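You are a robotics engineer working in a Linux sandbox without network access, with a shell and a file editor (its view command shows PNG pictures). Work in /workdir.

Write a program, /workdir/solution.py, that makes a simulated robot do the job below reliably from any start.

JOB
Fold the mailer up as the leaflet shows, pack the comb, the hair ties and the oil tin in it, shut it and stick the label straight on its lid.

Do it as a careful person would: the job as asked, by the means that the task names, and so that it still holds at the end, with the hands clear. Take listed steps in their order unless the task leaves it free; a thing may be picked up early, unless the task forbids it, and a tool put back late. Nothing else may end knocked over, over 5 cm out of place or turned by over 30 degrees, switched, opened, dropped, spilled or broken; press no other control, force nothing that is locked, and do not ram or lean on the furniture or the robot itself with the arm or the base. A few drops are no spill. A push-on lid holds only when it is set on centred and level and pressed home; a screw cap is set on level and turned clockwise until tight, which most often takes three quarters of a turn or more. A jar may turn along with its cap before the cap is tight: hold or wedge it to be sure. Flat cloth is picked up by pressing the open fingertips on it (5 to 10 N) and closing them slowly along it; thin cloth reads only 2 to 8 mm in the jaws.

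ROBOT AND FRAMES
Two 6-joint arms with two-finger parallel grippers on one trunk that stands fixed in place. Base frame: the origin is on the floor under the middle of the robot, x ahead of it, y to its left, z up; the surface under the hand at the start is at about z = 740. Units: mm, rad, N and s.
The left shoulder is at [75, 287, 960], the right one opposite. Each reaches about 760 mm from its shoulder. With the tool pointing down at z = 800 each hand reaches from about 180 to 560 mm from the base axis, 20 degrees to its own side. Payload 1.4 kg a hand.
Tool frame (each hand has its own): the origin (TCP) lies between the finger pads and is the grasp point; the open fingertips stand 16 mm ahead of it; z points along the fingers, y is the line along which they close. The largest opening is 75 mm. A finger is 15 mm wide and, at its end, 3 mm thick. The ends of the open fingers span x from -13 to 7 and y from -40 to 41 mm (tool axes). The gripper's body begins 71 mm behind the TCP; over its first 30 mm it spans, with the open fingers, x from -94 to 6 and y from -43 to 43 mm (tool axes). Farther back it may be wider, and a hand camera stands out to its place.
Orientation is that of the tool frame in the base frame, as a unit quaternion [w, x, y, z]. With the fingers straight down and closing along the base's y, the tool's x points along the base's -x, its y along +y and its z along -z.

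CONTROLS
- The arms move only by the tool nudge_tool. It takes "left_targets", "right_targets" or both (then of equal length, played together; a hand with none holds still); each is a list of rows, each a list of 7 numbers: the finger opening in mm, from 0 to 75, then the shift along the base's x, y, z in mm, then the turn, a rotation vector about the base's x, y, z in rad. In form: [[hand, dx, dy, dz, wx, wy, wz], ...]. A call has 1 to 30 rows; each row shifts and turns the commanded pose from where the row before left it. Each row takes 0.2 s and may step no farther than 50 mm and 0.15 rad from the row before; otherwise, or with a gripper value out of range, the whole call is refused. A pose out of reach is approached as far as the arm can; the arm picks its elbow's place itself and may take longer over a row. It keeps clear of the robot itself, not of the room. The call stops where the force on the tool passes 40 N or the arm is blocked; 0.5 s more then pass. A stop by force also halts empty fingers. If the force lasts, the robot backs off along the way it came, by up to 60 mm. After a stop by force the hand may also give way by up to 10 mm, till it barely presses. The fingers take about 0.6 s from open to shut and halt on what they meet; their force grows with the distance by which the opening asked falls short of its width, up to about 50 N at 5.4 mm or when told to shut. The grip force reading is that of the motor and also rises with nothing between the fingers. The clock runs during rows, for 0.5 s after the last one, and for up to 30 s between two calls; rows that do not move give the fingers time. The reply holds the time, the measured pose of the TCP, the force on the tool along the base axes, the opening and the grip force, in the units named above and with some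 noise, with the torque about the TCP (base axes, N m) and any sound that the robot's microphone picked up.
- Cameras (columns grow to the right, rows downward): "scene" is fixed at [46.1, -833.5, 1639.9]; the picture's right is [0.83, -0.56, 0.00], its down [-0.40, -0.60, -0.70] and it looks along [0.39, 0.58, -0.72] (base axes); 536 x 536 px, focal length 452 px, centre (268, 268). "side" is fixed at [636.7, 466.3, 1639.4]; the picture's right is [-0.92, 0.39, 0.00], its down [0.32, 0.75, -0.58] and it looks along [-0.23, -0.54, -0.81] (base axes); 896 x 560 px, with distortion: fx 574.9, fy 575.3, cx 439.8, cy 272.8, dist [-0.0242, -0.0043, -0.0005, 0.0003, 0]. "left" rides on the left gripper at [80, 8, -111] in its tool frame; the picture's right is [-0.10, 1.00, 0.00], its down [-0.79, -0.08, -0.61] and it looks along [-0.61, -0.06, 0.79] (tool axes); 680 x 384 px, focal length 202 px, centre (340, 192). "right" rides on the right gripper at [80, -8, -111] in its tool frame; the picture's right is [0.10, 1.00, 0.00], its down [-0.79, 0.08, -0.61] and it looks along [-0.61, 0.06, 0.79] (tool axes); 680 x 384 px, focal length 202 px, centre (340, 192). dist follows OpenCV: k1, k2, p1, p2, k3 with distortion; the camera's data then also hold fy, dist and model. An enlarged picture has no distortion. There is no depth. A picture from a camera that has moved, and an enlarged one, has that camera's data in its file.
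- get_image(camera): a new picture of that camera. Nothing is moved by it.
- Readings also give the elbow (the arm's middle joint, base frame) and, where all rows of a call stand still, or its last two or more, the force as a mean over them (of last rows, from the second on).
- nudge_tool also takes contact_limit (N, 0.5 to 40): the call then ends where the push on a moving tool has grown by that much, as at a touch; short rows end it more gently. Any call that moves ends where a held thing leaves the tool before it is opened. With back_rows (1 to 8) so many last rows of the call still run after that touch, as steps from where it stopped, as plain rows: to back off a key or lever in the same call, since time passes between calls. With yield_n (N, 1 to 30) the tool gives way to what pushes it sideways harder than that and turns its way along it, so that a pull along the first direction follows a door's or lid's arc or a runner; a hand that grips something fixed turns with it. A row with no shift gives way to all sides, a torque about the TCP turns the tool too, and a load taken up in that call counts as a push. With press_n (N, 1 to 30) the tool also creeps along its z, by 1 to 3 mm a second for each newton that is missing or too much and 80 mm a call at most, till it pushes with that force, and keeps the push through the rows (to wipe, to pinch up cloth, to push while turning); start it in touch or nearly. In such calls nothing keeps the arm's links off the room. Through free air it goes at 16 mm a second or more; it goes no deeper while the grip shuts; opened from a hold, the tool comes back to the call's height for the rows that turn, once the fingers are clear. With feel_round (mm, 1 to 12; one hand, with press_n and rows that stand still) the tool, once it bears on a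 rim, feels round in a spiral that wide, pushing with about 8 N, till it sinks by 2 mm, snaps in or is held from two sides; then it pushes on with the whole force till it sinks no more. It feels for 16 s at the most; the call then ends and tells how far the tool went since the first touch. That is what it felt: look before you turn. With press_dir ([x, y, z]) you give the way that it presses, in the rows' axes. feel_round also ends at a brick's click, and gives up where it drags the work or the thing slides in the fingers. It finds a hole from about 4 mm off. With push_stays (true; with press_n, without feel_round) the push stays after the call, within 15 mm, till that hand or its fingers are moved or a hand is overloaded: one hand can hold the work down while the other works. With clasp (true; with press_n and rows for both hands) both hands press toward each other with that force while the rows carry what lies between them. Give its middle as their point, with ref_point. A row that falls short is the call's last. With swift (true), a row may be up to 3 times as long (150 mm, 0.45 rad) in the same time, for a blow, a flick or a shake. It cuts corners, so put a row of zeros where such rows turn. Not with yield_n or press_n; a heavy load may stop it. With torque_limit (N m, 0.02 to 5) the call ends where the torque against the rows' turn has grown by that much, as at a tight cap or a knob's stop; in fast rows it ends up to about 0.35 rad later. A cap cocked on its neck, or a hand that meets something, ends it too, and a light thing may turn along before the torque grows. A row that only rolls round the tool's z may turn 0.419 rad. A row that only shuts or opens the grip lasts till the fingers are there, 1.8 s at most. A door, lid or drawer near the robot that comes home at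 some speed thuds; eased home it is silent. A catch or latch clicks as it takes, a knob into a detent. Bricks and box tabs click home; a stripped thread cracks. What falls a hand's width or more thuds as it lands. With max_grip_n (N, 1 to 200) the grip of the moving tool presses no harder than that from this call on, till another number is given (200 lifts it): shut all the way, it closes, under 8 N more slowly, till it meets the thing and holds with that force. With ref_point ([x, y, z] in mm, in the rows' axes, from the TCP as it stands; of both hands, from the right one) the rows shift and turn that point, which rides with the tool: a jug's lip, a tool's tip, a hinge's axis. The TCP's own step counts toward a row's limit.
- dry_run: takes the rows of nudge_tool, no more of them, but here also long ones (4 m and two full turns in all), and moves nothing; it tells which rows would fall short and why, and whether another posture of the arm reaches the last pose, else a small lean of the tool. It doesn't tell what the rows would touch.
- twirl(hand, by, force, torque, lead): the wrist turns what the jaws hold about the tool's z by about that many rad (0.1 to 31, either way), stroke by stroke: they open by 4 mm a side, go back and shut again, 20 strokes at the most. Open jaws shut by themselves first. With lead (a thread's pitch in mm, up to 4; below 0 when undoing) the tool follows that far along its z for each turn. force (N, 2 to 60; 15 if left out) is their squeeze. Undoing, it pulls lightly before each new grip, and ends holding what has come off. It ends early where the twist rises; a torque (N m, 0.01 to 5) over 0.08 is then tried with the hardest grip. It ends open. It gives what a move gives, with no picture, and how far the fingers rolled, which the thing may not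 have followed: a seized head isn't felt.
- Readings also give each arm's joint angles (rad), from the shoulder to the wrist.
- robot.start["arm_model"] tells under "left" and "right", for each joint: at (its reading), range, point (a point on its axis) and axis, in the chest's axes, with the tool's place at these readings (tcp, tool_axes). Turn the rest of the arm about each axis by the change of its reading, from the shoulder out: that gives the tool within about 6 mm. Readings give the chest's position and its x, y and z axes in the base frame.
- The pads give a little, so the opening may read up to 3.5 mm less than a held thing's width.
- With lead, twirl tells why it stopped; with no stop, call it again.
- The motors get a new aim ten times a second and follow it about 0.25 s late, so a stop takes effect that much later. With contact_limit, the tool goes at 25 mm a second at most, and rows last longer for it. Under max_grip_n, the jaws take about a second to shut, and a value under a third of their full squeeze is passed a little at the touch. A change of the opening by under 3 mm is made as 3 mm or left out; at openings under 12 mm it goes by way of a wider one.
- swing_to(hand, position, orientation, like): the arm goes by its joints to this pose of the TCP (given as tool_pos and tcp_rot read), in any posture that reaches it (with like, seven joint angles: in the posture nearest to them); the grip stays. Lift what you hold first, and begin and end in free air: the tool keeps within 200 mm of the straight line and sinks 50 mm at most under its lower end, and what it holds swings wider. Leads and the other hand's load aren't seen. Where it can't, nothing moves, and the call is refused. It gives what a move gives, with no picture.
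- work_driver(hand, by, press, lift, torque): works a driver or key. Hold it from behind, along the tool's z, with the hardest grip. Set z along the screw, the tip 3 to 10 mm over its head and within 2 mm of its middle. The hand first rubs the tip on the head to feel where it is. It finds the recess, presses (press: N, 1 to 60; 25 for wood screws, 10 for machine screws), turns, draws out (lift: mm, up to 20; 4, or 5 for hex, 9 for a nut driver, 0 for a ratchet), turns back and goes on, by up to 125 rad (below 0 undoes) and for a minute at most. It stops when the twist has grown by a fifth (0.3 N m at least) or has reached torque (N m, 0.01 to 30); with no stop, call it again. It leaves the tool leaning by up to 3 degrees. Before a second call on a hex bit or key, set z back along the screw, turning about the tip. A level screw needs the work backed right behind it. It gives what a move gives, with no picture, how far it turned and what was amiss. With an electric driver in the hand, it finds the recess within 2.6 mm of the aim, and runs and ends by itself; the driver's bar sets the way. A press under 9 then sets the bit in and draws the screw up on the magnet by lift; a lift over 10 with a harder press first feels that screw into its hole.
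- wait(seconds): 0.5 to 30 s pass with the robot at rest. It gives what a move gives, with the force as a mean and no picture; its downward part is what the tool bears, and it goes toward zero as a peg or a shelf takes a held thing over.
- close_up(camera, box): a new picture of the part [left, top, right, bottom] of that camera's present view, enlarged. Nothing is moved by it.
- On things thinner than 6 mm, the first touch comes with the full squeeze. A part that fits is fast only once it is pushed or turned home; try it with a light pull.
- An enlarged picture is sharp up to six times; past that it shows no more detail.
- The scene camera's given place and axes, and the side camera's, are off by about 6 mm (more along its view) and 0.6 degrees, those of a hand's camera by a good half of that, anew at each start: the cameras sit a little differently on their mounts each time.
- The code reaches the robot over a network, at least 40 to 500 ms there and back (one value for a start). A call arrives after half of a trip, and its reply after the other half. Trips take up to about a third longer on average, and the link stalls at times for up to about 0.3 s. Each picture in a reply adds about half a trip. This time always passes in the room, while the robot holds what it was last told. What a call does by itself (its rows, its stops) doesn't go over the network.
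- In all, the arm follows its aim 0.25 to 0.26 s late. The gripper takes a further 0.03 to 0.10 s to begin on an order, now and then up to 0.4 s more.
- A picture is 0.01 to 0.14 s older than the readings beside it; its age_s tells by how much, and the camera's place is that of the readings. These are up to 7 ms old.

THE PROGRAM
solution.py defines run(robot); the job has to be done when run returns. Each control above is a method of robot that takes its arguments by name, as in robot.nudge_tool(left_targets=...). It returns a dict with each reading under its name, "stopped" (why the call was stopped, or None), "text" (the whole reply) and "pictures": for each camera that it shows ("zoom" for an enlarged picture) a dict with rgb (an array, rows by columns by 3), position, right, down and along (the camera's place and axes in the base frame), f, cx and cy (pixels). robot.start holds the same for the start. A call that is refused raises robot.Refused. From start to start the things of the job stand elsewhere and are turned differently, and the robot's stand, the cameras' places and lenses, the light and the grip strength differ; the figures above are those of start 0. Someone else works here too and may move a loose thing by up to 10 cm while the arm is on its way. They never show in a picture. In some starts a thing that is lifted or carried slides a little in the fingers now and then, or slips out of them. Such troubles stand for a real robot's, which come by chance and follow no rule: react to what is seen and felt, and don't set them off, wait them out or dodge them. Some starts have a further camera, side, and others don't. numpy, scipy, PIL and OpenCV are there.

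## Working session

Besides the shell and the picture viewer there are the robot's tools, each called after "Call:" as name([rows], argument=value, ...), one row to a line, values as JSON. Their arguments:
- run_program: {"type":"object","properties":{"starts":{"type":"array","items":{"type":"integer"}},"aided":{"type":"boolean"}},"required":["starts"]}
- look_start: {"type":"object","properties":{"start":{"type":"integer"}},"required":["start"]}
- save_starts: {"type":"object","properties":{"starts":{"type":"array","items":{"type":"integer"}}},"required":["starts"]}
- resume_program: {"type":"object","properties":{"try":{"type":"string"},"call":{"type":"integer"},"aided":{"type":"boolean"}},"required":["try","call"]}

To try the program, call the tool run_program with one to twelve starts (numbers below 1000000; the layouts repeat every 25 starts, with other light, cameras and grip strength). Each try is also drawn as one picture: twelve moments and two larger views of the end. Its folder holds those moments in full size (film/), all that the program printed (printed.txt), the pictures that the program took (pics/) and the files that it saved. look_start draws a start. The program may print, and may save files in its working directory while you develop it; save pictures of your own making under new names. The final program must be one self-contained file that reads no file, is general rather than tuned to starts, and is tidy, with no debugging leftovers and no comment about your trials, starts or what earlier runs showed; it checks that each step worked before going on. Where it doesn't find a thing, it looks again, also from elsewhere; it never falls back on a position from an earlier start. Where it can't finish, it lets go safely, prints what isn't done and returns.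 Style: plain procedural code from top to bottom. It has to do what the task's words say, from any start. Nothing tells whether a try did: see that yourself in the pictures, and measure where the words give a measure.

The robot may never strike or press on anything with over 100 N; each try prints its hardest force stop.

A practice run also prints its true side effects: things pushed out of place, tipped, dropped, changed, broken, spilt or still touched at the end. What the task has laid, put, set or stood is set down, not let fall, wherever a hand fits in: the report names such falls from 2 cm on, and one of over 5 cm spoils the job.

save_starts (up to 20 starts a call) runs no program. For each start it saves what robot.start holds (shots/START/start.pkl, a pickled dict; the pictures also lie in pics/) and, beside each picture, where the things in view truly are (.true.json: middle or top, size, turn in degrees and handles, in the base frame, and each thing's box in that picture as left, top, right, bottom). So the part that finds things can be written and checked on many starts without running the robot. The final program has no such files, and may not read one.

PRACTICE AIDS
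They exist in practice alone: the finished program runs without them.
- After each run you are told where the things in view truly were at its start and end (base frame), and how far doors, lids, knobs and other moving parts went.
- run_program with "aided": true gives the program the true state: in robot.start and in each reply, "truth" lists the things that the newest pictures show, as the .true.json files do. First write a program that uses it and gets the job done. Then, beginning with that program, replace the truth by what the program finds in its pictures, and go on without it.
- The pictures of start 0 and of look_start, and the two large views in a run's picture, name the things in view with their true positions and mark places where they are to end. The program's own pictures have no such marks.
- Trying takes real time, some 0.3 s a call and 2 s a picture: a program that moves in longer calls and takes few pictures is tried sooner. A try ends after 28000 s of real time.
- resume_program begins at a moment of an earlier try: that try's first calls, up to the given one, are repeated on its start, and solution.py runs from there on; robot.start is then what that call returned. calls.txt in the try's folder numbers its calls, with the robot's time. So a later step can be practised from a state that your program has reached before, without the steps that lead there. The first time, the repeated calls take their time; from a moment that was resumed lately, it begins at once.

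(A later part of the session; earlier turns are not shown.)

```bash
cd /workdir && cat dev/j1.py dev/j3.py dev/j4.py dev/main.py
```

```text
GOODS={'comb':(560,(0,3),0),'hair ties':(340,(30,-13),5),'oil tin':(440,(-42,-14),6)}
def footprint(name,F):
    """Points that fill a thing's outline on the table."""
    length,breadth,_=SIZES[name]; grid=np.mgrid[-1:1:9j,-1:1:5j].reshape(2,-1).T
    if name=='oil tin': grid=grid/np.maximum(np.linalg.norm(grid,axis=1,keepdims=True),1)
    return pt(F,np.c_[grid*(length,breadth)/2,0*grid[:,0]])[:,:2]
def elbow_room(name,F):
    """How far a thing at F would lie from the other goods and from the mailer."""
    others=[footprint(other,G) for other,G in S['goods'].items() if other!=name]
    card=[pt(M,np.c_[RIM,0*RIM_PANEL][RIM_PANEL==k])[:,:2] for k,M in enumerate(panel_frames(S['B'],S['bends']))]
    return cdist(footprint(name,F),np.vstack(others+card)).min()
def radial(h,F): return heading(F[:3,3]-ARM[h]['pt'][0])
def round_thing(F,tilt,z=7,w=75): return hand(F,(2,0,z),lean(0,tilt),toward(180),w)
def grasp(name,F,tilts):
    """The thing's frame, turned away from the left arm, and the first of these tilts at which that arm can take it; or None."""
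    if name=='oil tin': F=station(*F[:2,3],radial('left',F))
    elif F[:3,0]@toward(radial('left',F))<0: F=F@T(Rz(180))
    return next(((F,tilt) for tilt in tilts if reachable('left',round_thing(F,tilt),round_thing(F,tilt,80))),None)
def holds_thing(name): return abs(width('left')-SIZES[name][1]+1.5)<6
def take_up(name,tilts):
    """Lifts one of the goods a little with the left hand. Gives its frame and the hand's tilt, or None if it is out of reach."""
    for _ in range(8):
        plan=grasp(name,S['goods'][name],tilts)
        if plan is None: return None
        swing(3,left=round_thing(*plan,80)); S['goods'][name]=find(name,plan[0]); closer=grasp(name,S['goods'][name],plan[1:])
        if closer is None or np.any(A(offset(plan[0],closer[0]))>15) or gap(aim('left'),round_thing(*plan,80)['G'])[0]>5: continue
        move(12,3,left=[round_thing(*closer,45),round_thing(*closer)]); trim('left')
        if pt(here('left'),TIP)[2]<TABLE+13: grip('left',0,15,6)
        rep('got '+name,'left')
        if holds_thing(name): rise(30,10,'left')
        if holds_thing(name): return closer
        grip('left',75); rise(80,20,'left'); S['goods'][name]=find(name,closer[0])
    raise RuntimeError(f'the {name} will not stay in the hand')
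TILTS=(22,10,32,0,40,-15)
def draw_in(name):
    """Draws a thing that lies too far off nearer: with a fingertip behind it, or else by its near end."""
    F=S['goods'][name]; az=radial('left',F); length,breadth,_=SIZES[name]
    if name=='oil tin': F=station(*F[:2,3],az)
    turn=90*round((az-heading(F[:3,0]))/90); F=F@T(Rz(turn)); half=(breadth if turn%180 else length)/2
    def hook(F,tilt,z=6,out=0): return hand(WORLD,pt(F,(half+18+out,0,z-TABLE)),lean(az,tilt),toward(az+90))
    def nip(F,tilt,z=6,out=0): return round_thing(F@T(None,(9-half,0,0)),tilt,z+3,None)
    ways=[(hook,tilt) for tilt in (25,38,45,52,58)]+[(nip,tilt) for tilt in (40,45,48,50) if turn%180==0]
    reach,tilt=next(((reach,tilt) for reach,tilt in ways if reachable('left',reach(F,tilt),reach(F,tilt,60))),(None,None))
    insist(reach,f'the {name} is out of reach')
    def fine(F1): return min(elbow_room(name,between(F,F1,t)) for t in (.3,.6,1))>min(12,elbow_room(name,F)-3)
    ends=[T(None,toward((az+radial('left',F@T(None,(400,0,0))))/2+180+turn)*far)@F for far in (50,80,110,140,170) for turn in (0,-20,20,-40,40)]
    F1=next((F1 for F1 in ends if fine(F1) and grasp(name,T(None,toward(az)*20)@F1,(32,22))),ends[10])
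    swing(3,left=dict(reach(F,tilt,60),w=0 if reach is hook else 75)); S['goods'][name]=find(name,F)
    if offset(F,S['goods'][name])[0]>8: return
    move(8,2,left=[reach(F,tilt,25),reach(F,tilt)]); grip('left',0,15,4); rep('draw %d'%offset(F,F1)[0],'left')
    move(8,2,left=[reach(between(F,F1,t),tilt,6,-10) for t in (0.3,1)]); rep('drawn','left')
    if reach is nip: grip('left',75,200,2)
    move(12,0,left=[reach(F1,tilt,14),reach(F1,tilt,70)]); S['goods'][name]=find(name,F1)
def parked(name):
    F=S['goods'][name]
    fine=footprint(name,F)[:,1].min()>385 and elbow_room(name,F)>14 and grasp(name,F,TILTS[:1])
    return bool(fine) and abs(F[0,3]-GOODS[name][0])<abs(berth(name,TILTS[0])[0,3]-GOODS[name][0])+45
def berth(name,tilt):
    """A free place for a thing, to the left of the work."""
    places=[station(x,y,yaw) for x in range(315,630,15) for y in (430,455,480) for yaw in (10,35,60)]
    places.sort(key=lambda F:abs(F[0,3]-GOODS[name][0])+2*abs(F[1,3]-450)+heading(F[:3,0]))
    for F in places:
        if footprint(name,F)[:,1].min()>395 and elbow_room(name,F)>24 and grasp(name,F,(tilt,)) and grasp(name,F,TILTS[:1]): return F
    raise RuntimeError(f'there is no room to put the {name} aside')
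def put_aside(name,F,tilt):
    """Carries the thing in the left hand low over the table to a free place."""
    F1=S['goods'][name]=berth(name,tilt)
    move(20,0,left=round_thing(F1,tilt,37,0))
    if not holds_thing(name): grip('left',75); rise(60,20,'left'); S['goods'][name]=find(name); return
    move(8,2,left=round_thing(F1,tilt,6,0)); rep('set '+name,'left'); grip('left',75,200,2); rise(75,25,'left'); S['goods'][name]=find(name,F1)
def park(name):
    for _ in range(6):
        if parked(name): return
        plan=take_up(name,TILTS)
        if plan: put_aside(name,*plan)
        else: draw_in(name)
    insist(parked(name),f'the {name} is in the way')
def clear_table():
    """Puts the goods aside, within the left hand's reach."""
    tilts={name:(grasp(name,F,TILTS) or (F,90))[1] for name,F in S['goods'].items()}
    for name in sorted(GOODS,key=lambda name:(tilts[name],-S['goods'][name][1,3])): park(name)
HOLDS=[(s*x,y) for s in (1,-1) for x,y in ((110,20),(110,-20),(195,0),(120,90),(120,-90),(55,180))]+[(0,-90),(0,20),(0,140),(0,215)]
def on_blank(h,B,p,z,push=(0,0,0)): return hand(WORLD,pt(B,(*p,z-TABLE)),lean(90*SIDE[h],15),toward(180+60*SIDE[h]),0,push=push)
def plan_slide(B,B1):
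    """A point on the blank for each hand, by which they can slide it from B to B1; or None."""
    path=[between(B,B1,t) for t in np.linspace(0,1,6)]
    tracks={p:A([pt(F,(*p,0)) for F in path]) for p in HOLDS}
    def strain(h,p): return np.abs(np.linalg.norm((tracks[p]-ARM[h]['pt'][0])[:,:2],axis=1)-370).max()
    fit={h:[p for p in HOLDS if strain(h,p)<150 and reachable(h,*(on_blank(h,F,p,3) for F in (B,B1)))] for h in HANDS}
    pairs=[(a,b) for a in fit['left'] for b in fit['right'] if (tracks[a]-tracks[b])[:,1].min()>140 and math.dist(a,b)>180]
    return min((dict(zip(HANDS,pair)) for pair in pairs),key=lambda holds:sum(strain(*item) for item in holds.items()),default=None)
def off_feeder(B,B1):
    """Whether the flat blank gets from B to B1 without coming nearer to the feeder than it may."""
    def apart(F): return distance(corners(F,{}),S['blocks'][:1]).min()
    return min(apart(between(B,B1,t)) for t in np.linspace(0.2,1,5))>min(20,apart(B)-2)
def slide(goal):
    """Slides the flat blank to a place under two fingertips, in as many stages as that takes."""
    for _ in range(9):
        B=look(free=HANDS); far,turn=offset(B,goal)
        if far<10 and turn<4: return
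        stages=[T(None,(0,aside,0))@between(B,goal,share) for share in (1,.6,.4,.25,.15) for aside in (0,50)[:1+(share<1)] if share*turn<70]
        B1,holds=next(((B1,holds) for B1 in stages if off_feeder(B,B1) and (holds:=plan_slide(B,B1))),(None,None))
        insist(holds,'the blank cannot be slid into place'); say('slide',B[:2,3],heading(B[:3,0]),B1[:2,3],heading(B1[:3,0]),holds)
        def drawn(h,t):
            F,p=between(B,B1,t),holds[h]
            return on_blank(h,F,p,3,3.5*unit(pt(between(B,B1,t+.05),(*p,0))-pt(between(B,B1,t-.05),(*p,0)))-(0,0,5))
        swing(**{h:on_blank(h,B,holds[h],70) for h in HANDS})
        if offset(B,look())[0]>10: continue
        move(12,2,**{h:[on_blank(h,B,holds[h],6),on_blank(h,B,holds[h],3,(0,0,-5))] for h in HANDS})
        move(8,3,**{h:[drawn(h,t) for t in np.linspace(0,1,6)] for h in HANDS})
        move(15,0,**{h:[on_blank(h,B1,holds[h],4),on_blank(h,B1,holds[h],100)] for h in HANDS}); S['B']=B1; look(reach=18)
    raise RuntimeError('the blank will not slide into place')
def bench(x,y,yaw):
    """A place to work on the mailer. Those for work on its right side keep away from a feeder that stands close."""
    return station(x,y+(y>0)*np.clip(S['label'][1,3]+285,0,40),yaw)
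def in_mailer(F):
    x,y,_=pt(np.linalg.inv(S['B']),F[:3,3]); return abs(x)<85 and abs(y)<58
def set_in(name):
    """Carries the thing in the left hand into the mailer and sets it down. Tells whether it stayed in the hand so long."""
    h='left'; _,(x,y),roll=GOODS[name]; length,breadth,_=SIZES[name]
    def at(y,z,roll,w=None,push=0): return dict(hand(S['B'],(x+2,y,z),Rx(-roll)@lean(0,TILTS[0]),toward(180),push=(0,0,-push)),w=w)
    ARM[h]['load']=[(*(TIP+Ry(TILTS[0])@A(k*(length-breadth)/2,0,0)),breadth/2) for k in (-1,1)]
    swing(2,left=at(-5,110,0)); ARM[h]['load']=[]
    if not holds_thing(name): grip(h,75); return False
    look(); move(12,1,left=[at(-5,80,0),at(y,40,roll)]); move(5,2,left=[at(y,12,roll),at(y,10,roll,push=2)]); rep('set',h)
    grip(h,breadth+7,200,2); move(6,1,left=at(y,32,roll))
    if name=='comb':
        move(8,3,left=at(-26,32,8,0)); move(6,1,left=at(-26,11,8)); move(5,2,left=[at(-16,11,4),at(17,11,-10)]); rep('pushed',h); move(8,0,left=at(5,25,-5))
    move(15,0,left=[at(-5,80,0),at(-5,130,0,75)])
    return True
def pack():
    """Puts the goods into the mailer, side by side."""
    bring('right',station(360,40,-42)); leave_wall('right'); withdraw('right'); look(free=('right',))
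    for name,(_,place,_) in GOODS.items():
        for _ in range(4):
            if in_mailer(S['goods'][name]): break
            if not take_up(name,TILTS[:1]): park(name)
            elif set_in(name): S['goods'][name]=S['B']@T(None,(*place,0)); goods_truth(name)
            else: S['goods'][name]=find(name)
        insist(in_mailer(S['goods'][name]),f'the {name} is not in the mailer')
UP={'front':90,'back':90}
def crease(h,name,p,z,x,top,seconds):
    """Pinches a panel of the upright lid and bends it about its crease. Tells whether it got hold of it."""
    F=mirror(S['B'],SIDE[h]); own=(name[0],SIDE[h]) if name!='flap' else name; rest=S['bends'].get(own,0)
    lid={**UP,'back':S['bends']['back'],'lid':S['bends'].get('lid',0)}
    def pinch(a,w=0,out=0): return hand(F@panel_frame(name,{**lid,name:a}),A(*p,1.5)-unit(z)*out,z,x,w)
    swing(**{h:pinch(rest,44,55)}); move(10,2,**{h:pinch(rest,44)}); got=1.2<grip(h,0,200,2)<6; rep('pinch',h)
    if got:
        lid={**UP,'lid':-1}; move(9,2,**{h:[pinch(a) for a in np.linspace(rest,top,8)[1:]]}); hold(seconds); rep('held',h)
        rest=0.58*top; move(12,1,**{h:[pinch(a) for a in np.linspace(top,rest,4)[1:]]})
    grip(h,30,200,1); move(14,0,**{h:pinch(rest,30,55)}); rep('off',h)
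def flatten_wing(h):
    """Sweeps a half-bent wing round with one finger and squeezes it flat on the lid."""
    F=mirror(S['B'],SIDE[h])
    def finger(a,w,out=0,force=0):
        M=panel_frame(('wing',1),{**UP,'lid':-1,('wing',1):a})
        return hand(F,pt(M,(131,188,-1))+(out,0,0),lean(180,64),toward(0),w,(0,-1,0),M[:3,2]*force)
    first=min(55,S['bends']['wing',SIDE[h]]-3)
    swing(**{h:finger(first,60,45)}); move(10,1,**{h:finger(first,60,8)}); rep('at',h)
    move(6,1,**{h:[finger(a,w,0,force) for a,w,force in ((70,60,1),(90,60,2),(110,58,2.5),(130,50,2.5),(145,38,2))]}); rep('swept',h)
    move(3,3,**{h:finger(162,22,0,1)}); hold(7); rep('flat',h)
    move(8,1,**{h:[finger(150,40),finger(125,54),finger(100,60),finger(85,60,10),finger(85,60,50)]}); rep('off',h)
def fold_wings():
    """Folds both wings of the lid past square, so that they go inside the walls."""
    for h,place in (('left',(365,-60,-85)),('right',(365,70,-90))):
        bring(OTHER[h],bench(*place),14); name='wing',SIDE[h]; angle=bend(name,S['bends'].get(name,0),6,h)
        for _ in range(5):
            if angle<40: crease(h,('wing',1),(125,193),(-.87,-.5,0),(0,-1,0),100,5); angle=bend(name,45,20,h)
            elif angle<92: flatten_wing(h); angle=bend(name,90,16,h)
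            else: break
        insist(angle>86,f'the {h} wing will not stay folded'); leave_wall(OTHER[h])
def on_side(F,z,force=0,out=0): return hand(F,(91+out,-14,z),Rx(35)@lean(180,33),toward(-90),push=(0,0,-force))
def pin():
    """Pins the mailer with the right hand on the top of its right side."""
    swing(2,right=on_side(S['B'],110,0,10)); B=look()
    move(8,2,right=on_side(B,76)); move(3,2,right=[on_side(B,70,1),on_side(B,68,22)]); rep('anchor','right')
def tuck_in():
    """Brings the lid down between the left hand's fingers, with the flap bent under, and presses it home."""
    h='left'; F=mirror(look(),-1)
    def span(lid,flap,b,a,over,off,force,down=0):
        bends={**UP,'lid':lid,'flap':flap}; L,M=panel_frame('lid',bends),panel_frame('flap',bends)
        rear,front=pt(L,(5,238.6-a,-over)),pt(M,(5,238.6+b,-off)); y=unit(rear-front)
        return hand(F,front,np.cross(y,(1,0,0))*.8-(.6,0,0),(1,0,0),min(75,np.linalg.norm(rear-front)),-y,M[:3,2]*force-(0,0,down))
    lid,flap=S['bends'].get('lid',0),S['bends']['flap']+2
    swing(left=shifted(span(lid,flap,38,10,22,8,0),(0,0,40))); move(10,1,left=span(lid,flap,38,10,22,4,0)); rep('at',h)
    for k in ((15,64,38,15,16,0,1.2),(26,80,38,22,12,0,2.8),(34,98,38,28,8,0,4.2),(38,113,38,30,6,0,5)): move(4,2,left=span(max(k[0],lid),max(k[1],flap),*k[2:]))
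    rep('bent',h); hold(4)
    for k in ((52,114,38,30,3,0,4.6),(63,114,38,30,0,0,4.6),(72,112,38,30,-2,0,4.4),(76,102,30,30,0,14,0,1),(82,95,30,30,0,30,0,2)): move(4,2,left=span(*k)); rep('shut %d %d'%k[:2],h)
    move(8,0,right=[on_side(S['B'],70),on_side(S['B'],110,0,30)])
    move(4,2,left=[span(90,90,30,30,0,34,0,3),span(90,90,30,30,0,34,0,12)]); hold(8); rep('home',h); lift_off(h); withdraw(*HANDS)
def shut():
    """Folds the flap and shuts the lid with it inside."""
    for _ in range(3):
        bring('right',station(393,-30,-55)); leave_wall('right'); pin()
        for _ in range(3):
            if bend('flap',S['bends'].get('flap',0),15,'left')>40: break
            crease('left','flap',(55,274),(-.57,-.82,0),(1,-1,0),88,6); S['bends']['flap']=45
        insist(S['bends']['flap']>35,'the flap will not stay folded'); tuck_in()
        look({'lid':(70,20),'flap':(80,15)},HANDS)
        if S['bends']['lid']>86: return
    raise RuntimeError('the lid will not stay shut')
def see_label(F):
    """How the label lies within the plane of the frame F, where it is expected; or None."""
    middle=station(500,0,0); flat=middle@T(None,(0,0,SIZES['label'][2]))@np.linalg.inv(F)
    seen=[patch for shot in snaps(F[:3,3],70) for patch in blobs(dict(shot,C=flat@shot['C']),'label') if offset(middle,patch[1])[0]<30]
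    misfit,G=min(seen,key=lambda patch:patch[0],default=(99,None)); saw_label(F,seen)
    if misfit<16: return T(Rz(heading(G[:3,0])%180-90),G[:3,3]-middle[:3,3])
def at_label(L,az,tilt,back=0,up=0,w=0):
    """The pinch on the label's free end in the feeder, from this azimuth."""
    return hand(L,A(-19*toward(az)[0],-24,75+up)-toward(az)*back,lean(az,tilt),toward(az-90 if az<100 else az+90),w)
def with_label(F,az,w=0,back=0):
    """The same pinch, with the label flat between the jaws in the frame F."""
    return hand(F,A(-19*toward(az)[0],-24,0)-toward(az)*back,toward(az),toward(az-90 if az<100 else az+90),w)
def label_place(B): return B@T(None,(20,0,66))
def over_lid(B,up,bow=34):
    """The label's frame when it slopes down to its place on the lid, its far edge so high over that."""
    return label_place(B)@T(None,(0,40,up))@T(Rx(-bow))@T(None,(0,-64,0))@T(Rx(bow-34))@T(None,(0,24,0))
def peel():
    """Takes the label off the feeder with the right hand. Gives the azimuth of the pinch."""
    for _ in range(4):
        withdraw('right'); find_feeder(S['label']); L=S['label']
        ways=[(az,tilt) for tilt in (57,48,64,40) for az in (50,70,90,130,110)]
        side=next((side for side in ways if reachable('right',at_label(L,*side),at_label(L,*side,30),at_label(L,*side,0,90))),None)
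        insist(side,'the label is out of reach'); say('peel',side)
        swing(2,right=at_label(L,*side,30,5,34)); move(8,2,right=at_label(L,*side,w=34)); trim('right'); grip('right',0,200,3); rep('pinch label','right')
        move(5,1,right=at_label(L,*side,3,20)); move(8,1,right=at_label(L,*side,0,90))
        left=spot(snaps(pt(L,(0,0,75)),90),'label',L)
        if left is None or offset(L,left)[0]>20: return side[0]
    raise RuntimeError('the label will not come off the feeder')
def lay_label(az):
    """Lines the label up over the lid, sets its far edge down, has the left hand press that, and lets it fall flat."""
    ARM['right']['load']=[(0,0,45,35)]; swing(right=with_label(over_lid(S['B'],60),az)); ARM['right']['load']=[]
    B=look(); L=label_place(B); slip=T(Rz(-3.5),(3,0,0))
    def held(up,bow=34,w=0,back=0): return with_label(over_lid(B,up,bow)@np.linalg.inv(slip),az,w,back)
    def tip(z,force=0): return hand(L,(0,32,z),lean(-15,20),toward(150),push=(0,0,-force))
    swing(3,left=hand(L,(-30,45,130),lean(-5,22),toward(160),75)); seen=False
    for _ in range(4):
        move(8,2,right=[held(35),held(12)]); trim('right'); off=see_label(over_lid(B,12))
        if off is None: continue
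        seen=True; slip=slip@off
        if np.all(A(offset(np.eye(4),off))<(2.5,1.2)): break
    insist(seen,'the label is not in the hand')
    move(3,2,right=[held(0,bow) for bow in (34,28,24)]); label_truth('laid')
    swing(left=tip(50)); move(8,1,left=tip(8)); move(2,2,left=[tip(2),tip(1,3)]); label_truth('pressed')
    grip('right',12,200,2); move(4,2,right=held(0,24,12,30)); label_truth('out'); move(10,1,right=held(50,24,12,70)); lift_off('left'); withdraw(*HANDS)
def stick_label():
    """Sticks the label on the lid and presses it down all along."""
    lay_label(peel()); L=label_place(look())
    def dab(y,z,force=0): return hand(L,(0,y,z),lean(90,15),toward(-90),32,push=(0,0,-force))
    swing(right=dab(35,40))
    for y in range(35,-36,-10): move(5,1,right=[dab(y,8),dab(y,1),dab(y,0,8)]); move(5,0,right=dab(y,8))
    lift_off('right'); withdraw('right'); peer('left',L[:3,3],0); off=see_label(label_place(look())); label_truth('end')
    insist(off is not None and offset(np.eye(4),off)[1]<6,'the label is not seen to lie straight on the lid')
def let_go():
    """Frees whatever the hands hold or press, and takes them away."""
    for h in HANDS:
        try:
            resync(h); move(8,0,**{h:way(here(h))}); grip(h,min(75,width(h)+30),200,2)
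            move(12,0,**{h:way(aim(h)@T(None,(0,0,-50)))}); withdraw(h)
        except (RuntimeError,S['robot'].Refused) as trouble: print(f'The {h} hand stays where it is: {trouble}')
def run(robot):
    steps=[('finding the things',survey),('putting the goods aside',clear_table),('the front wall',raise_front),('the back wall',raise_back),
           ('the right ears',lambda:fold_ears('right')),('the right side',lambda:roll_side('right')),('the left ears',lambda:fold_ears('left')),('the left side',lambda:roll_side('left')),
           ('packing',pack),('the wings',fold_wings),('shutting the lid',shut),('the label',stick_label)]
    steps=begin(robot,steps) #dbg
    for k,(name,step) in enumerate(steps):
        try: mark(name); step()
        except (RuntimeError,robot.Refused) as trouble:
            failed(name,trouble)
            print(f'Stopped: {trouble}. Not done: '+', '.join(name for name,_ in steps[k:])+'.'); let_go(); return
    withdraw(*HANDS); mark('end')
```

```bash
cd /workdir && cat dev/see.py dev/dbg.py dev/box.py dev/kin.py dev/goods.py dev/cal.py
```

```text
def camera_pose(name):
    """Where a camera is now, as far as is known."""
    return here(name)@mount(name) if name in HANDS else S['fixes'].get(name,np.eye(4))@S['lenses'][name]['C']
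def snap(name,points=None,margin=0):
    """One camera's picture, sorted by hue: a close-up of these points, or its whole view. None if they are out of view."""
    view=dict(S['lenses'][name],C=camera_pose(name)); box=[0,0,*view['size']]
    if points is not None:
        uv,depth=project(view,(np.reshape(points,(-1,1,3))+np.vstack([np.eye(3),-np.eye(3)])*margin).reshape(-1,3))
        uv=np.clip(uv[depth>10],0,view['size'])
        if not len(uv) or np.ptp(uv,axis=0).min()<24: return None
        box=[*uv.min(0),*uv.max(0)]
    reply=S['robot'].close_up(camera=name,box=[int(v) for v in box]); p=reply['pictures']['zoom']; note(reply,name)
    if name in HANDS: q=seen_q(name,p); C,slack=true_fk(name,q)@mount(name),(15,4)
    else: q=None; C,slack=S['fixes'].get(name,np.eye(4))@cam_T(p),(6,.6)
    return dict(develop(p,C,S['slack'].get(name,slack),arm_balls()),name=name,q=q)
def snaps(points=None,margin=0,names=None):
    return [shot for shot in (snap(name,points,margin) for name in names or S['lenses']) if shot]
def corners(B,bends):
    """The corners of all panels."""
    return np.vstack([pt(M,np.c_[p[3],0*p[3][:,0]]) for M,p in zip(panel_frames(B,bends),PANELS.values())])
def in_sight(name,frames):
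    """How many of the mailer's edge points the arms leave in a camera's view."""
    view=dict(S['lenses'][name],C=camera_pose(name)); uv=contour(view,frames)[2].astype(int)
    return (covered(view,arm_balls())[uv[:,1],uv[:,0]]==0).sum()
def peer(h,point,turn):
    """Takes a free hand to where its camera looks at a point, so many degrees round from its own side."""
    back=heading(ARM[h]['pt'][0]-point)+turn
    for height in (170,220,270):
        g=way(T(tool((0,0,-1),toward(back)),point+toward(back)*(0.7*height)+(0,0,height)))
        if reachable(h,g) and room(h,solve(h,g['G'])[0][None],ARM[h]['w'])[0]>25: return swing(3,**{h:g})
def look(expected={},free=(),reach=8):
    """Finds the mailer's place and bends. Expected gives a guess and its spread for the panels that have just been bent.
    Where the pictures leave doubt it looks more widely, and then from elsewhere with the free hands."""
    bends={**S['bends'],**{n:guess for n,(guess,_) in expected.items()}}; spread={n:wide for n,(_,wide) in expected.items()}
    points=np.vstack([corners(S['B'],{**bends,**{n:bends[n]+k*spread[n] for n in spread}}) for k in (-2,0,2)]); best=None
    for h,turn in [(None,0)]+[(h,turn) for turn in (0,40,-40) for h in free]:
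        if h: peer(h,pt(S['B'],(0,20,30)),turn)
        names=[name for name in S['lenses'] if in_sight(name,panel_frames(S['B'],bends))>10]
        for wide in (reach,55):
            fit=locate(snaps(points,20+2*wide,names),dict(B=S['B'],bends=bends,reach=wide),spread); saw(fit,spread,wide)
            sound=fit['share']>0.64 and fit['count']>40 and fit['blur']<3
            if sound: break
        if sound: best=fit
        if sound and all(fit['doubt'][n]<4 for n in spread): break
    insist(best or not free,'the mailer is not to be seen')
    if best: S['B'],bends=best['B'],{n:angle*(abs(angle)>2) for n,angle in best['bends'].items()}
    S['bends']=bends
    return S['B']
def bend(name,guess,spread,*free):
    """Looks how far a panel is bent."""
    look({name:(guess,spread)},free)
    return S['bends'][name]
def find(name,near=None,free=('left',)):
    """The frame of one of the goods or of the label. It looks where the thing was, then all round, then from elsewhere."""
    F=None
    for margin in (90,190) if near is not None else ():
        F=spot(snaps(pt(near,(0,0,SIZES[name][2])),margin),name,near)
        if F is not None: return found(name,F)
    spots=((520,-330),(480,-150),(650,0)) if name=='label' else ((380,280),(600,300),(600,60),(400,480))
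    for x,y in ((0,0),*spots):
        for h in free if x else (): peer(h,A(x,y,TABLE),0)
        F=spot(snaps(A(x,y,TABLE),240) if x else snaps(),name)
        if F is not None: return found(name,F)
    raise RuntimeError(f'the {name} is not to be seen')
VIEWS=((0,0,0,380,60,900),(-45,0,0,350,-30,860),(-120,0,0,390,0,840),(-90,-40,0,400,160,840),(-60,-40,0,350,30,820),(0,-30,0,420,0,830),(0,0,-40,350,0,830),(50,0,0,330,130,860))
def find_blank():
    """Finds the flat blank roughly, with cameras that are not yet measured in."""
    for turn in (None,0,40):
        for h in HANDS if turn is not None else (): peer(h,A(400,0,TABLE),turn)
        shots=snaps(); B=search_blank(shots); fits=[]
        for shot in shots:
            place=search_place([shot],B,{},45,8); fits.append(refine([shot],place,{},{},dict(B=place,bends={},reach=20),(9,5,3)))
        fits=[fit for fit in fits if fit['count']>60 and fit['share']>0.6]
        say('blank',B[:2,3],heading(B[:3,0]),[(f['shots'][0]['name'],int(f['count']),f['B'][:2,3].round().tolist()) for f in fits])
        if fits: return min(fits,key=lambda fit:fit['blur'])['B']
    raise RuntimeError('the blank is not to be seen')
def view_blank(h):
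    """Shows the blank to one hand's camera from all sides."""
    s=-SIDE[h]; middle=pt(S['B'],(0,80,0)); shots=[snap(h)]
    shift=A(np.clip((middle[0]-420)*0.6,-30,50),np.clip(middle[1]*0.5,-50,50),0)
    for yaw,pitch,roll,x,y,z in VIEWS:
        g=way(T(Rz(yaw*s)@Ry(pitch)@Rx(roll*s)@DOWN,A(x,y*s,z)+shift))
        for up in (0,25,50):
            q,miss=solve(h,shifted(g,(0,0,up))['G'])
            if miss<3 and room(h,q[None],75)[0]>20: swing(4,**{h:shifted(g,(0,0,up))}); shots.append(snap(h)); break
    withdraw(h)
    return shots
def measure_in():
    """Learns from the flat blank how the arms and the cameras truly stand. Tells whether that has worked."""
    fixed=snaps(corners(S['B'],{}),60,[name for name in S['lenses'] if name not in HANDS]); shots=view_blank('right')+view_blank('left')
    for _ in range(2):
        sights=[(shot,sight_blank(dict(shot,C=true_fk(shot['name'],shot['q'])@mount(shot['name'])),S['B'])) for shot in shots]
        views=[(shot['name'],shot['q'],*sight) for shot,sight in sights if sight]
        if min(sum(view[0]==h for view in views) for h in HANDS)<3: return False
        S['B']=calibrate(views,S['B'])
    S['slack'].update(left=(1.5,.35),right=(1.5,.35))
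    for shot in fixed:
        sight=sight_blank(shot,S['B']); name=shot['name']
        if sight: S['fixes'][name]=sight[0]@np.linalg.inv(shot['C'])@S['fixes'].get(name,np.eye(4)); S['slack'][name]=(.4,.04)
    before=S['B']; tie_truth(len(views))
    return offset(before,look(free=HANDS))[0]<5
def find_feeder(near=None):
    """Finds the label, and marks the feeder and the leaflet behind it as places to keep away from."""
    L=S['label']=find('label',near,('right',)); x,y=L[:2,3]
    S['blocks']=[(L,(-62,-18,0),(62,104,78)),(L,(-30,-40,72),(30,0,78)),(WORLD,(x+165,-900,0),(1200,y+220,330))]
def survey():
    """Finds the blank, the label and the goods, and measures the robot in."""
    withdraw(*HANDS); S['B']=find_blank(); find_feeder(); withdraw(*HANDS)
    if not measure_in():
        S['slack'].clear(); S['B']=find_blank(); withdraw(*HANDS); insist(measure_in(),'the cameras do not agree')
    find_feeder(S['label']); withdraw('right')
    for name in GOODS: S['goods'][name]=find(name)
import os,pickle,time,json,traceback
np.set_printoptions(suppress=True,linewidth=250,precision=1)
TRUTH={}; OPT=json.load(open('/workdir/opt.json'))
def say(*a):
    with open('out.txt','a') as f: print('%d/%.0f'%(S.get('calls',0),S.get('clock',0)),*[np.round(x,1) if isinstance(x,(np.ndarray,float)) else x for x in a],file=f)
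def note(r,cam=None):
    S['calls']=S.get('calls',0)+1; S['clock']=r.get('clock',S.get('clock',0))
    for t in r.get('truth') or []: TRUTH[t['name']]=dict(t,at=S['calls'])
    if r.get('stopped'): say('STOPPED',r['stopped'][:90])
    x=[l[:170] for l in r['text'].split('\n') if l and not l.startswith(('clock','left_','right_','chest','stops so far','stopped in','left joints','right joints','truth'))]
    if x and 'left_width' in r: say('TEXT',x)
    if cam: S['npic']=S.get('npic',0)+1
def short(n): return ''.join(w[0] for w in n.split()[1:]) if n!='mailer lid' else 'lid'
def angles(): return ' '.join(('%s=%.0f'%(short(n),t['now'])) for n,t in sorted(TRUTH.items()) if 'now' in t and not (S.get('late') and abs(t['now']-90)<5 and re.search('ear|er wall|top',n)) and abs(t['now'])>2 and t['at']==S['calls'])
def tpose(n):
    t=TRUTH[n]; return S.get('off',np.eye(4))@T(Rz(t['yaw']),(*t['centre'][:2],740))
def dB(B,B1): t=np.linalg.inv(B)@B1; return A(t[0,3],t[1,3],heading(t[:3,0])).round().astype(int)
def tie_truth(n):
    if TRUTH: S['off']=np.eye(4); say('views',n,'frame off',dB(S['B'],tpose('mailer'))); S['off']=S['B']@np.linalg.inv(tpose('mailer'))
def rep(tag,h):
    I=np.linalg.inv(S['B']); p=TIP; f=lambda v:v.round().astype(int)
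    say(tag,h[0],f(pt(I@here(h),p)),'e',f(pt(I@here(h),p)-pt(I@aim(h),p)),'F',f(I[:3,:3]@A(S['r'][h+'_ft_force'])),'w',width(h),'o',f(pt(I@here(OTHER[h]),p)-pt(I@aim(OTHER[h]),p)),'B',dB(S['B'],tpose('mailer')) if TRUTH else '',angles())
def key(n):
    w=n.split()[1:]; s={'left':-1,'right':1}.get(w[0]); n=' '.join(w[1:] if s else w)
    n={'front wall':'front','back wall':'back','tuck flap':'flap','outer wall':'outer','inner wall':'inner','wall top':'top','lid wing':'wing'}.get(n,n)
    return (n,s) if s else n
def nm(k): return k if isinstance(k,str) else k[0].replace(' ear','E')+'-+'[k[1]>0]
def saw(fit,spread,wide):
    tb={key(n):t['now'] for n,t in TRUTH.items() if 'now' in t and t['at']>S['calls']-5}
    o=' '.join('%s %.0f(%.0f)%s'%(nm(k),fit['bends'][k],fit['doubt'][k],'/%.0f'%tb[k] if k in tb else '') for k in NAMES[1:] if k in spread or k in tb and abs(tb[k]-fit['bends'][k])>5)
    S['looks']=S.get('looks',0)+1
    say('LOOK%d'%S['looks'],''.join(s['name'][:2] for s in fit['shots']),'r%d n%d s%.2f b%.1f'%(wide,fit['count'],fit['share'],fit['blur']),'mv',dB(S['B'],fit['B']),'err',dB(tpose('mailer'),fit['B']) if TRUTH else '',o)
    pickle.dump(dict(npic=S['npic'],shots=[{k:s[k] for k in('name','C','f','centre','size','slack')} for s in fit['shots']],C0=[camera_pose(s['name']) for s in fit['shots']],B=fit['B'],bends=fit['bends'],B0=S['B'],bends0=S['bends'],spread=spread,wide=wide,balls=arm_balls(),Bt=tpose('mailer') if TRUTH else None,tb=tb),open('looks.pkl','ab'))
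def found(name,F):
    say('FOUND',name,F[:2,3],round(heading(F[:3,0])),'mis %.1f'%S['misfit'],'err',dB(tpose(name),F) if name in TRUTH else '','pic',S['npic']); return F
def goods_truth(name):
    if TRUTH: say('IN',name,dB(tpose('mailer'),tpose(name)),TRUTH[name]['centre'][2],TRUTH[name]['tilt'])
def mark(name):
    say('MARK',name,'cpu %.0f'%time.process_time(),time.strftime('%H:%M:%S'))
    if name=='packing': S['late']=1
    pickle.dump((ARM,{k:v for k,v in S.items() if k not in('robot','r')},TRUTH),open('mark_%s.pkl'%name.replace(' ','_'),'wb'))
    if name==OPT.get('stop'): raise SystemExit
def failed(name,trouble):
    say('FAILED',name,trouble,[f.name for f in traceback.extract_tb(trouble.__traceback__)][1:])
    if OPT.get('halt'): raise SystemExit
def begin(robot,steps):
    if 'arm_model' in robot.start and robot.start['clock']<1: setup(robot); S['calls']=-1; note(robot.start); return steps
    arm,st,tr=pickle.load(open('/workdir/runs/%s/mark_%s.pkl'%(OPT['run'],OPT['from'].replace(' ','_')),'rb')); ARM.update(arm); S.update(st,robot=robot,r=robot.start,npic=0); TRUTH.update(tr)
    return steps[[n for n,_ in steps].index(OPT['from']):]
def label_truth(tag):
    if TRUTH: t=TRUTH['label']; say('LABEL',tag,dB(tpose('mailer'),tpose('label')),t['tilt'],t['foot_top_z'],angles())
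def saw_label(F,seen):
    say('SEELABEL',[(round(m,1),*np.round(G[:2,3]-(500,0),1).tolist(),round(heading(G[:3,0])%180-90,1)) for m,G in sorted(seen,key=lambda p:p[0])[:5]]); label_truth('seen')
    pickle.dump(dict(npic=S['npic'],F=F,C={n:camera_pose(n) for n in S['lenses']},balls=arm_balls()),open('labels.pkl','ab'))
def rp(tag,h):
    I=np.linalg.inv(S['B']); f=lambda v:','.join(map(str,v.round().astype(int))); k=h[0]
    say(tag,f(pt(I@here(h),TIP)),'e',f(pt(I@here(h),TIP)-pt(I@aim(h),TIP)),'F',f(I[:3,:3]@A(S['r'][h+'_ft_force'])),'w',width(h),S['r'][h+'_finger_force'],'B',f(dB(S['B'],tpose('mailer'))),' '.join(x for x in angles().split() if re.match('bw|fw|lid|%s(iw|ow|wt)'%k,x)))
def quad(x0,x1,y0,y1): return A([(x0,y0),(x1,y0),(x1,y1),(x0,y1)])
def symmetric(half): return A(half+[(-x,y) for x,y in half[::-1]])
def net():
    """The blank's panels: the parent, a point on the crease, the way out from it, and the outline."""
    panels={'base':(None,(0,0),(1,0),quad(-98.3,98.3,-59,59)),
     'front':('base',(0,-59),(0,-1),symmetric([(95,-59),(95,-124),(11,-124),(7,-116.5),(2,-114)])),
     'back':('base',(0,59),(0,1),quad(-95,95,59,124)),
     'lid':('back',(0,124),(0,1),quad(-87.2,87.2,124,238.6)),
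     'flap':('lid',(0,238.6),(0,1),symmetric([(83.2,238.6),(83.2,275),(81.5,284),(76,292),(63,297)]))}
    ear=A([(95,62),(146,62),(150.5,67),(150.5,106),(126.5,119.2),(95,122)])
    for s in (1,-1):
        panels['front ear',s]=('front',(95*s,0),(s,0),ear*(s,-1))
        panels['back ear',s]=('back',(95*s,0),(s,0),ear*(s,1))
        panels['outer',s]=('base',(98.3*s,0),(s,0),quad(98.3*s,163.3*s,-60.5,60.5))
        panels['top',s]=(('outer',s),(163.3*s,0),(s,0),quad(163.3*s,170.2*s,-58,58))
        panels['inner',s]=(('top',s),(170.2*s,0),(s,0),A([(170.2,-56.7),(233.3,-53.6),(233.3,-42),(235.4,-41),(235.4,-21),(233.3,-20),(233.3,20),(235.4,21),(235.4,41),(233.3,42),(233.3,53.6),(170.2,56.7)])*(s,1))
        panels['wing',s]=('lid',(87.2*s,0),(s,0),A([(87.2,125.5),(105,130),(118.3,139.7),(133.2,157.6),(143.6,174),(144,212),(87.2,232)])*(s,1))
    return panels
PANELS=net()
NAMES=list(PANELS)
def fold(name,angle):
    """A panel's frame in its parent's, at this bend."""
    _,at,out,_=PANELS[name]; R=rot(A(out[1],-out[0],0)*np.radians(angle)); o=A(*at,1.5)
    return T(R,o-R@o)
def panel_frame(name,bends):
    parent=PANELS[name][0]
    return np.eye(4) if parent is None else panel_frame(parent,bends)@fold(name,bends.get(name,0))
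def panel_frames(B,bends):
    frames={}
    for name,panel in PANELS.items(): frames[name]=frames[panel[0]]@fold(name,bends.get(name,0)) if panel[0] else B
    return A(list(frames.values()))
def hangs_on(name,other): return name is not None and (name==other or hangs_on(PANELS[name][0],other))
def chart():
    """The panel's number at each half millimetre of the flat blank."""
    ids=np.full((1200,1200),-1,'i2')
    for k,(_,_,_,outline) in enumerate(PANELS.values()):
        cv2.fillPoly(ids,[np.round((outline+(300,200))*32).astype('i4')],k,shift=4)
    return ids
CHART=chart()
def panel_at(xy):
    i=np.clip((xy+(300,200))*2+0.5,0,1199).astype(int)
    return CHART[i[...,1],i[...,0]]
def rims():
    """Points along the panels' edges: place, outward direction, panel, and whether the edge is cut."""
    found=[]
    for k,(_,_,_,outline) in enumerate(PANELS.values()):
        for a,b in zip(outline,np.roll(outline,-1,0)):
            length=np.linalg.norm(b-a); n=A(b[1]-a[1],a[0]-b[0])/length
            if length<10: continue
            for p in np.linspace(a,b,2*int(length/5.5)+1)[1::2]:
                out=n if panel_at(p-n*1.5)==k else -n
                found.append((*p,*out,k,panel_at(p+out)<0))
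    found=A(found)
    return found[:,:2],found[:,2:4],found[:,4].astype(int),found[:,5]>0
RIM,RIM_OUT,RIM_PANEL,RIM_CUT=rims()
import math
import re
import cv2
import numpy as np
from scipy.optimize import least_squares
from scipy.spatial.distance import cdist
from scipy.spatial.transform import Rotation as Rot
A=lambda *v: np.array(v[0] if len(v)==1 else v,float)
def rot(v): return cv2.Rodrigues(np.asarray(v,float).reshape(3,1))[0]
def rvec(R): return Rot.from_matrix(R).as_rotvec()
def qmat(q): return Rot.from_quat([q[1],q[2],q[3],q[0]]).as_matrix()
def unit(v): v=np.asarray(v,float); return v/np.linalg.norm(v)
def T(R=None,p=(0,0,0)):
    M=np.eye(4)
    if R is not None: M[:3,:3]=R
    M[:3,3]=p; return M
def Rz(deg): return rot([0,0,np.radians(deg)])
def Ry(deg): return rot([0,np.radians(deg),0])
def Rx(deg): return rot([np.radians(deg),0,0])
DOWN=np.diag([-1.,1,-1])
J=[0,1,3,4,5,6]
def make_arm(start,h):
    m=start['arm_model'][h]; C=A(start['chest position'])
    U,_,V=np.linalg.svd(A(m['tool_axes']).T)
    arm=dict(at=A(m['at'])[J],lo=A(m['range'])[J,0],hi=A(m['range'])[J,1],pt=A(m['point'])[J]+C,ax=A([unit(m['axis'][j]) for j in J]),tool=T(U@V,A(m['tcp'])+C))
    return dict(arm,twist=twists(arm))
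def fk(arm,q,full=False):
    """The tool's pose at these joint angles (or at a stack of them); with full, also the joints' places and axes."""
    M=np.eye(4); P=[];X=[]
    for i,(p,x) in enumerate(zip(arm['pt'],arm['ax'])):
        P.append(M[...,:3,:3]@p+M[...,:3,3]); X.append(M[...,:3,:3]@x)
        W=arm['twist'][i]; t=(q[...,i]-arm['at'][i])[...,None,None]
        M=M@(np.eye(4)+np.sin(t)*W+(1-np.cos(t))*(W@W))
    M=M@arm['tool']
    return (M,A(np.broadcast_arrays(*P)),A(np.broadcast_arrays(*X))) if full else M
def twists(arm):
    W=np.zeros((6,4,4))
    for i,(p,x) in enumerate(zip(arm['pt'],arm['ax'])): W[i,:3,:3]=np.cross(np.eye(3),x); W[i,:3,3]=np.cross(p,x)
    return W
def jac(arm,q):
    M,P,X=fk(arm,q,True)
    return M,np.vstack([np.cross(X,M[:3,3]-P).T,X.T])
def ik(arm,G,q,offset=0,margin=0.03,n=40):
    q=A(q).copy(); W=A(1,1,1,200,200,200)
    for _ in range(n):
        M,Jm=jac(arm,q); e=np.r_[G[:3,3]-M[:3,3],rvec(G[:3,:3]@M[:3,:3].T)]*W
        if np.linalg.norm(e)<0.2: break
        Jw=Jm*W[:,None]; d=np.linalg.solve(Jw.T@Jw+25*np.eye(6),Jw.T@e)
        q=np.clip(q+d*min(1,0.4/np.abs(d).max()),arm['lo']+offset+margin,arm['hi']+offset-margin)
    return q,np.linalg.norm(e)
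def pose(r,h): return T(qmat(r[h+'_tcp_rot']),r[h+'_tool_pos'])
SIZES={'comb':(125,40,16),'hair ties':(75,48,16),'oil tin':(52,52,18),'label':(80,60,75)}
def colour_masks(shot,name):
    """The pixels that have this thing's colour, by looser and stricter measures."""
    red,green,blue=cv2.split(shot['rgb']); table=shot['kind']<0
    if name=='comb': return [(2*green-red-blue>level*(green+30))&(red>0.9*green) for level in (0.14,0.21,0.28)]
    if name=='hair ties': return [green-red>level*(green+30) for level in (0.08,0.2)]
    pale=(blue>0.62*red)&(green>0.89*red); dull=np.median(blue[table]) if table.any() else 80
    return [pale&(blue>min(level*dull,top)) for level,top in ((1.4,150),(1.8,185),(2.3,215),(2.9,240))]
def blobs(shot,name):
    """Patches of this thing's colour: how badly each fits its size, and its frame on the table."""
    length,breadth,height=SIZES[name]; boxy=name in ('comb','hair ties'); z=TABLE+(height/2 if boxy else height); found=[]
    outlines=[]
    for mask in colour_masks(shot,name):
        mask=cv2.morphologyEx(mask.astype('u1'),cv2.MORPH_CLOSE,disc(1))
        cv2.fillPoly(mask,cv2.findContours(mask,cv2.RETR_EXTERNAL,cv2.CHAIN_APPROX_SIMPLE)[0],1)
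        mask=cv2.morphologyEx(mask,cv2.MORPH_OPEN,disc(0 if boxy else 1+2.5*shot['f']/max(shot['C'][2,3]-z,100)))
        outlines+=cv2.findContours(mask,cv2.RETR_EXTERNAL,cv2.CHAIN_APPROX_NONE)[0]
    for outline in outlines:
        if len(outline)<25: continue
        uv=cv2.convexHull(outline)[:,0]+0.5; hull=on_level(shot,uv,z)[:,:2].astype('f4')
        (x,y),(a,b),yaw=cv2.minAreaRect(hull); F=station(x,y,yaw if a>b else yaw+90); eye=pt(np.linalg.inv(F),shot['C'][:3,3])
        if not (150<x<950 and abs(y)<750) or (uv<2).any() or (uv>shot['size']-2).any(): continue
        sides=np.abs(eye[:2])/eye[2]*height*boxy; area=(length*breadth+length*sides[1]+breadth*sides[0])*(np.pi/4 if name=='oil tin' else 1)
        misfit=abs(max(a,b)-length-sides[0])+abs(min(a,b)-breadth-sides[1])+25*abs(cv2.contourArea(hull)/area-1)
        found.append((misfit+0.7*np.linalg.norm(eye)/shot['f'],F))
    return found
def spot(shots,name,near=None):
    """The frame of one of the goods or of the label, or None. The label's y points into the feeder."""
    best=14,None
    for shot in shots:
        for misfit,F in blobs(shot,name):
            if name=='label':
                ends=sample(shot['rgb'],project(shot,pt(F,[[(s*x,y,75) for x in (55,70,85) for y in (-20,0,20)] for s in (0.2,1,-1)]))[0])[...,0]
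                white,ahead,behind=np.median(ends,1); F=F@T(Rz(-90 if ahead<behind else 90)); misfit+=99*(min(ahead,behind)>0.6*white)
            elif name=='oil tin':
                ring=pt(F,[toward(a)*45+(0,0,9) for a in range(0,360,20)]); misfit+=10*(sample(shot['kind'],project(shot,ring)[0][None])==0).mean()
            if misfit<best[0] and (near is None or offset(near,F)[0]<140): best=misfit,F
    S['misfit']=best[0] #dbg
    return best[1]
def seen_q(h,p):
    """The joint angles at which a hand's picture was taken."""
    a=ARM[h]
    return ik(a,cam_T(p)@np.linalg.inv(a['cam']),a['q'],0,-0.1)[0]-PLAY*a['lead']
def sight_blank(shot,B):
    """The camera's pose over the flat blank and that pose's covariance, or None."""
    found=search_place([shot],B,{},45,8); shot=dict(shot,C=B@np.linalg.inv(found)@shot['C'])
    fit=refine([shot],B,{},{},dict(B=B,bends={},reach=1e-3),(14,9,5,3,3))
    if fit['count']>50 and fit['share']>0.6: return fit['shots'][0]['C'],fit['cover'][3:9,3:9]
def calibrate(views,B):
    """Fits the arms' errors to their cameras' views of the blank. Gives the blank's place."""
    prior=np.r_[[2.5]*6,5,5,5,.7,.7,.7,3,3,3,.35,.35,.35]; play=np.diag([.5,.5,.5,.15,.15,.15])**2
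    weights=[np.linalg.cholesky(np.linalg.inv(cover+play)).T for _,_,_,cover in views]
    def misses(x):
        shift=nudged(B,*x[:3])@np.linalg.inv(B); cal=dict(left=x[3:21],right=x[21:]); out=[x[:3]/20,x[3:]/np.r_[prior,prior]]
        for (h,q,C,_),W in zip(views,weights):
            a,b=true_fk(h,q,cal[h])@mount(h,cal[h]),shift@C
            out.append(W@np.r_[a[:3,3]-b[:3,3],np.degrees(rvec(a[:3,:3]@b[:3,:3].T))])
        return np.concatenate(out)
    fit=least_squares(misses,np.r_[0,0,0,ARM['left']['cal'],ARM['right']['cal']],loss='soft_l1',f_scale=2,x_scale=np.r_[5,5,1,prior,prior],ftol=1e-4); x=fit.x
    ARM['left']['cal'],ARM['right']['cal']=x[3:21],x[21:]
    return nudged(B,*x[:3])
```

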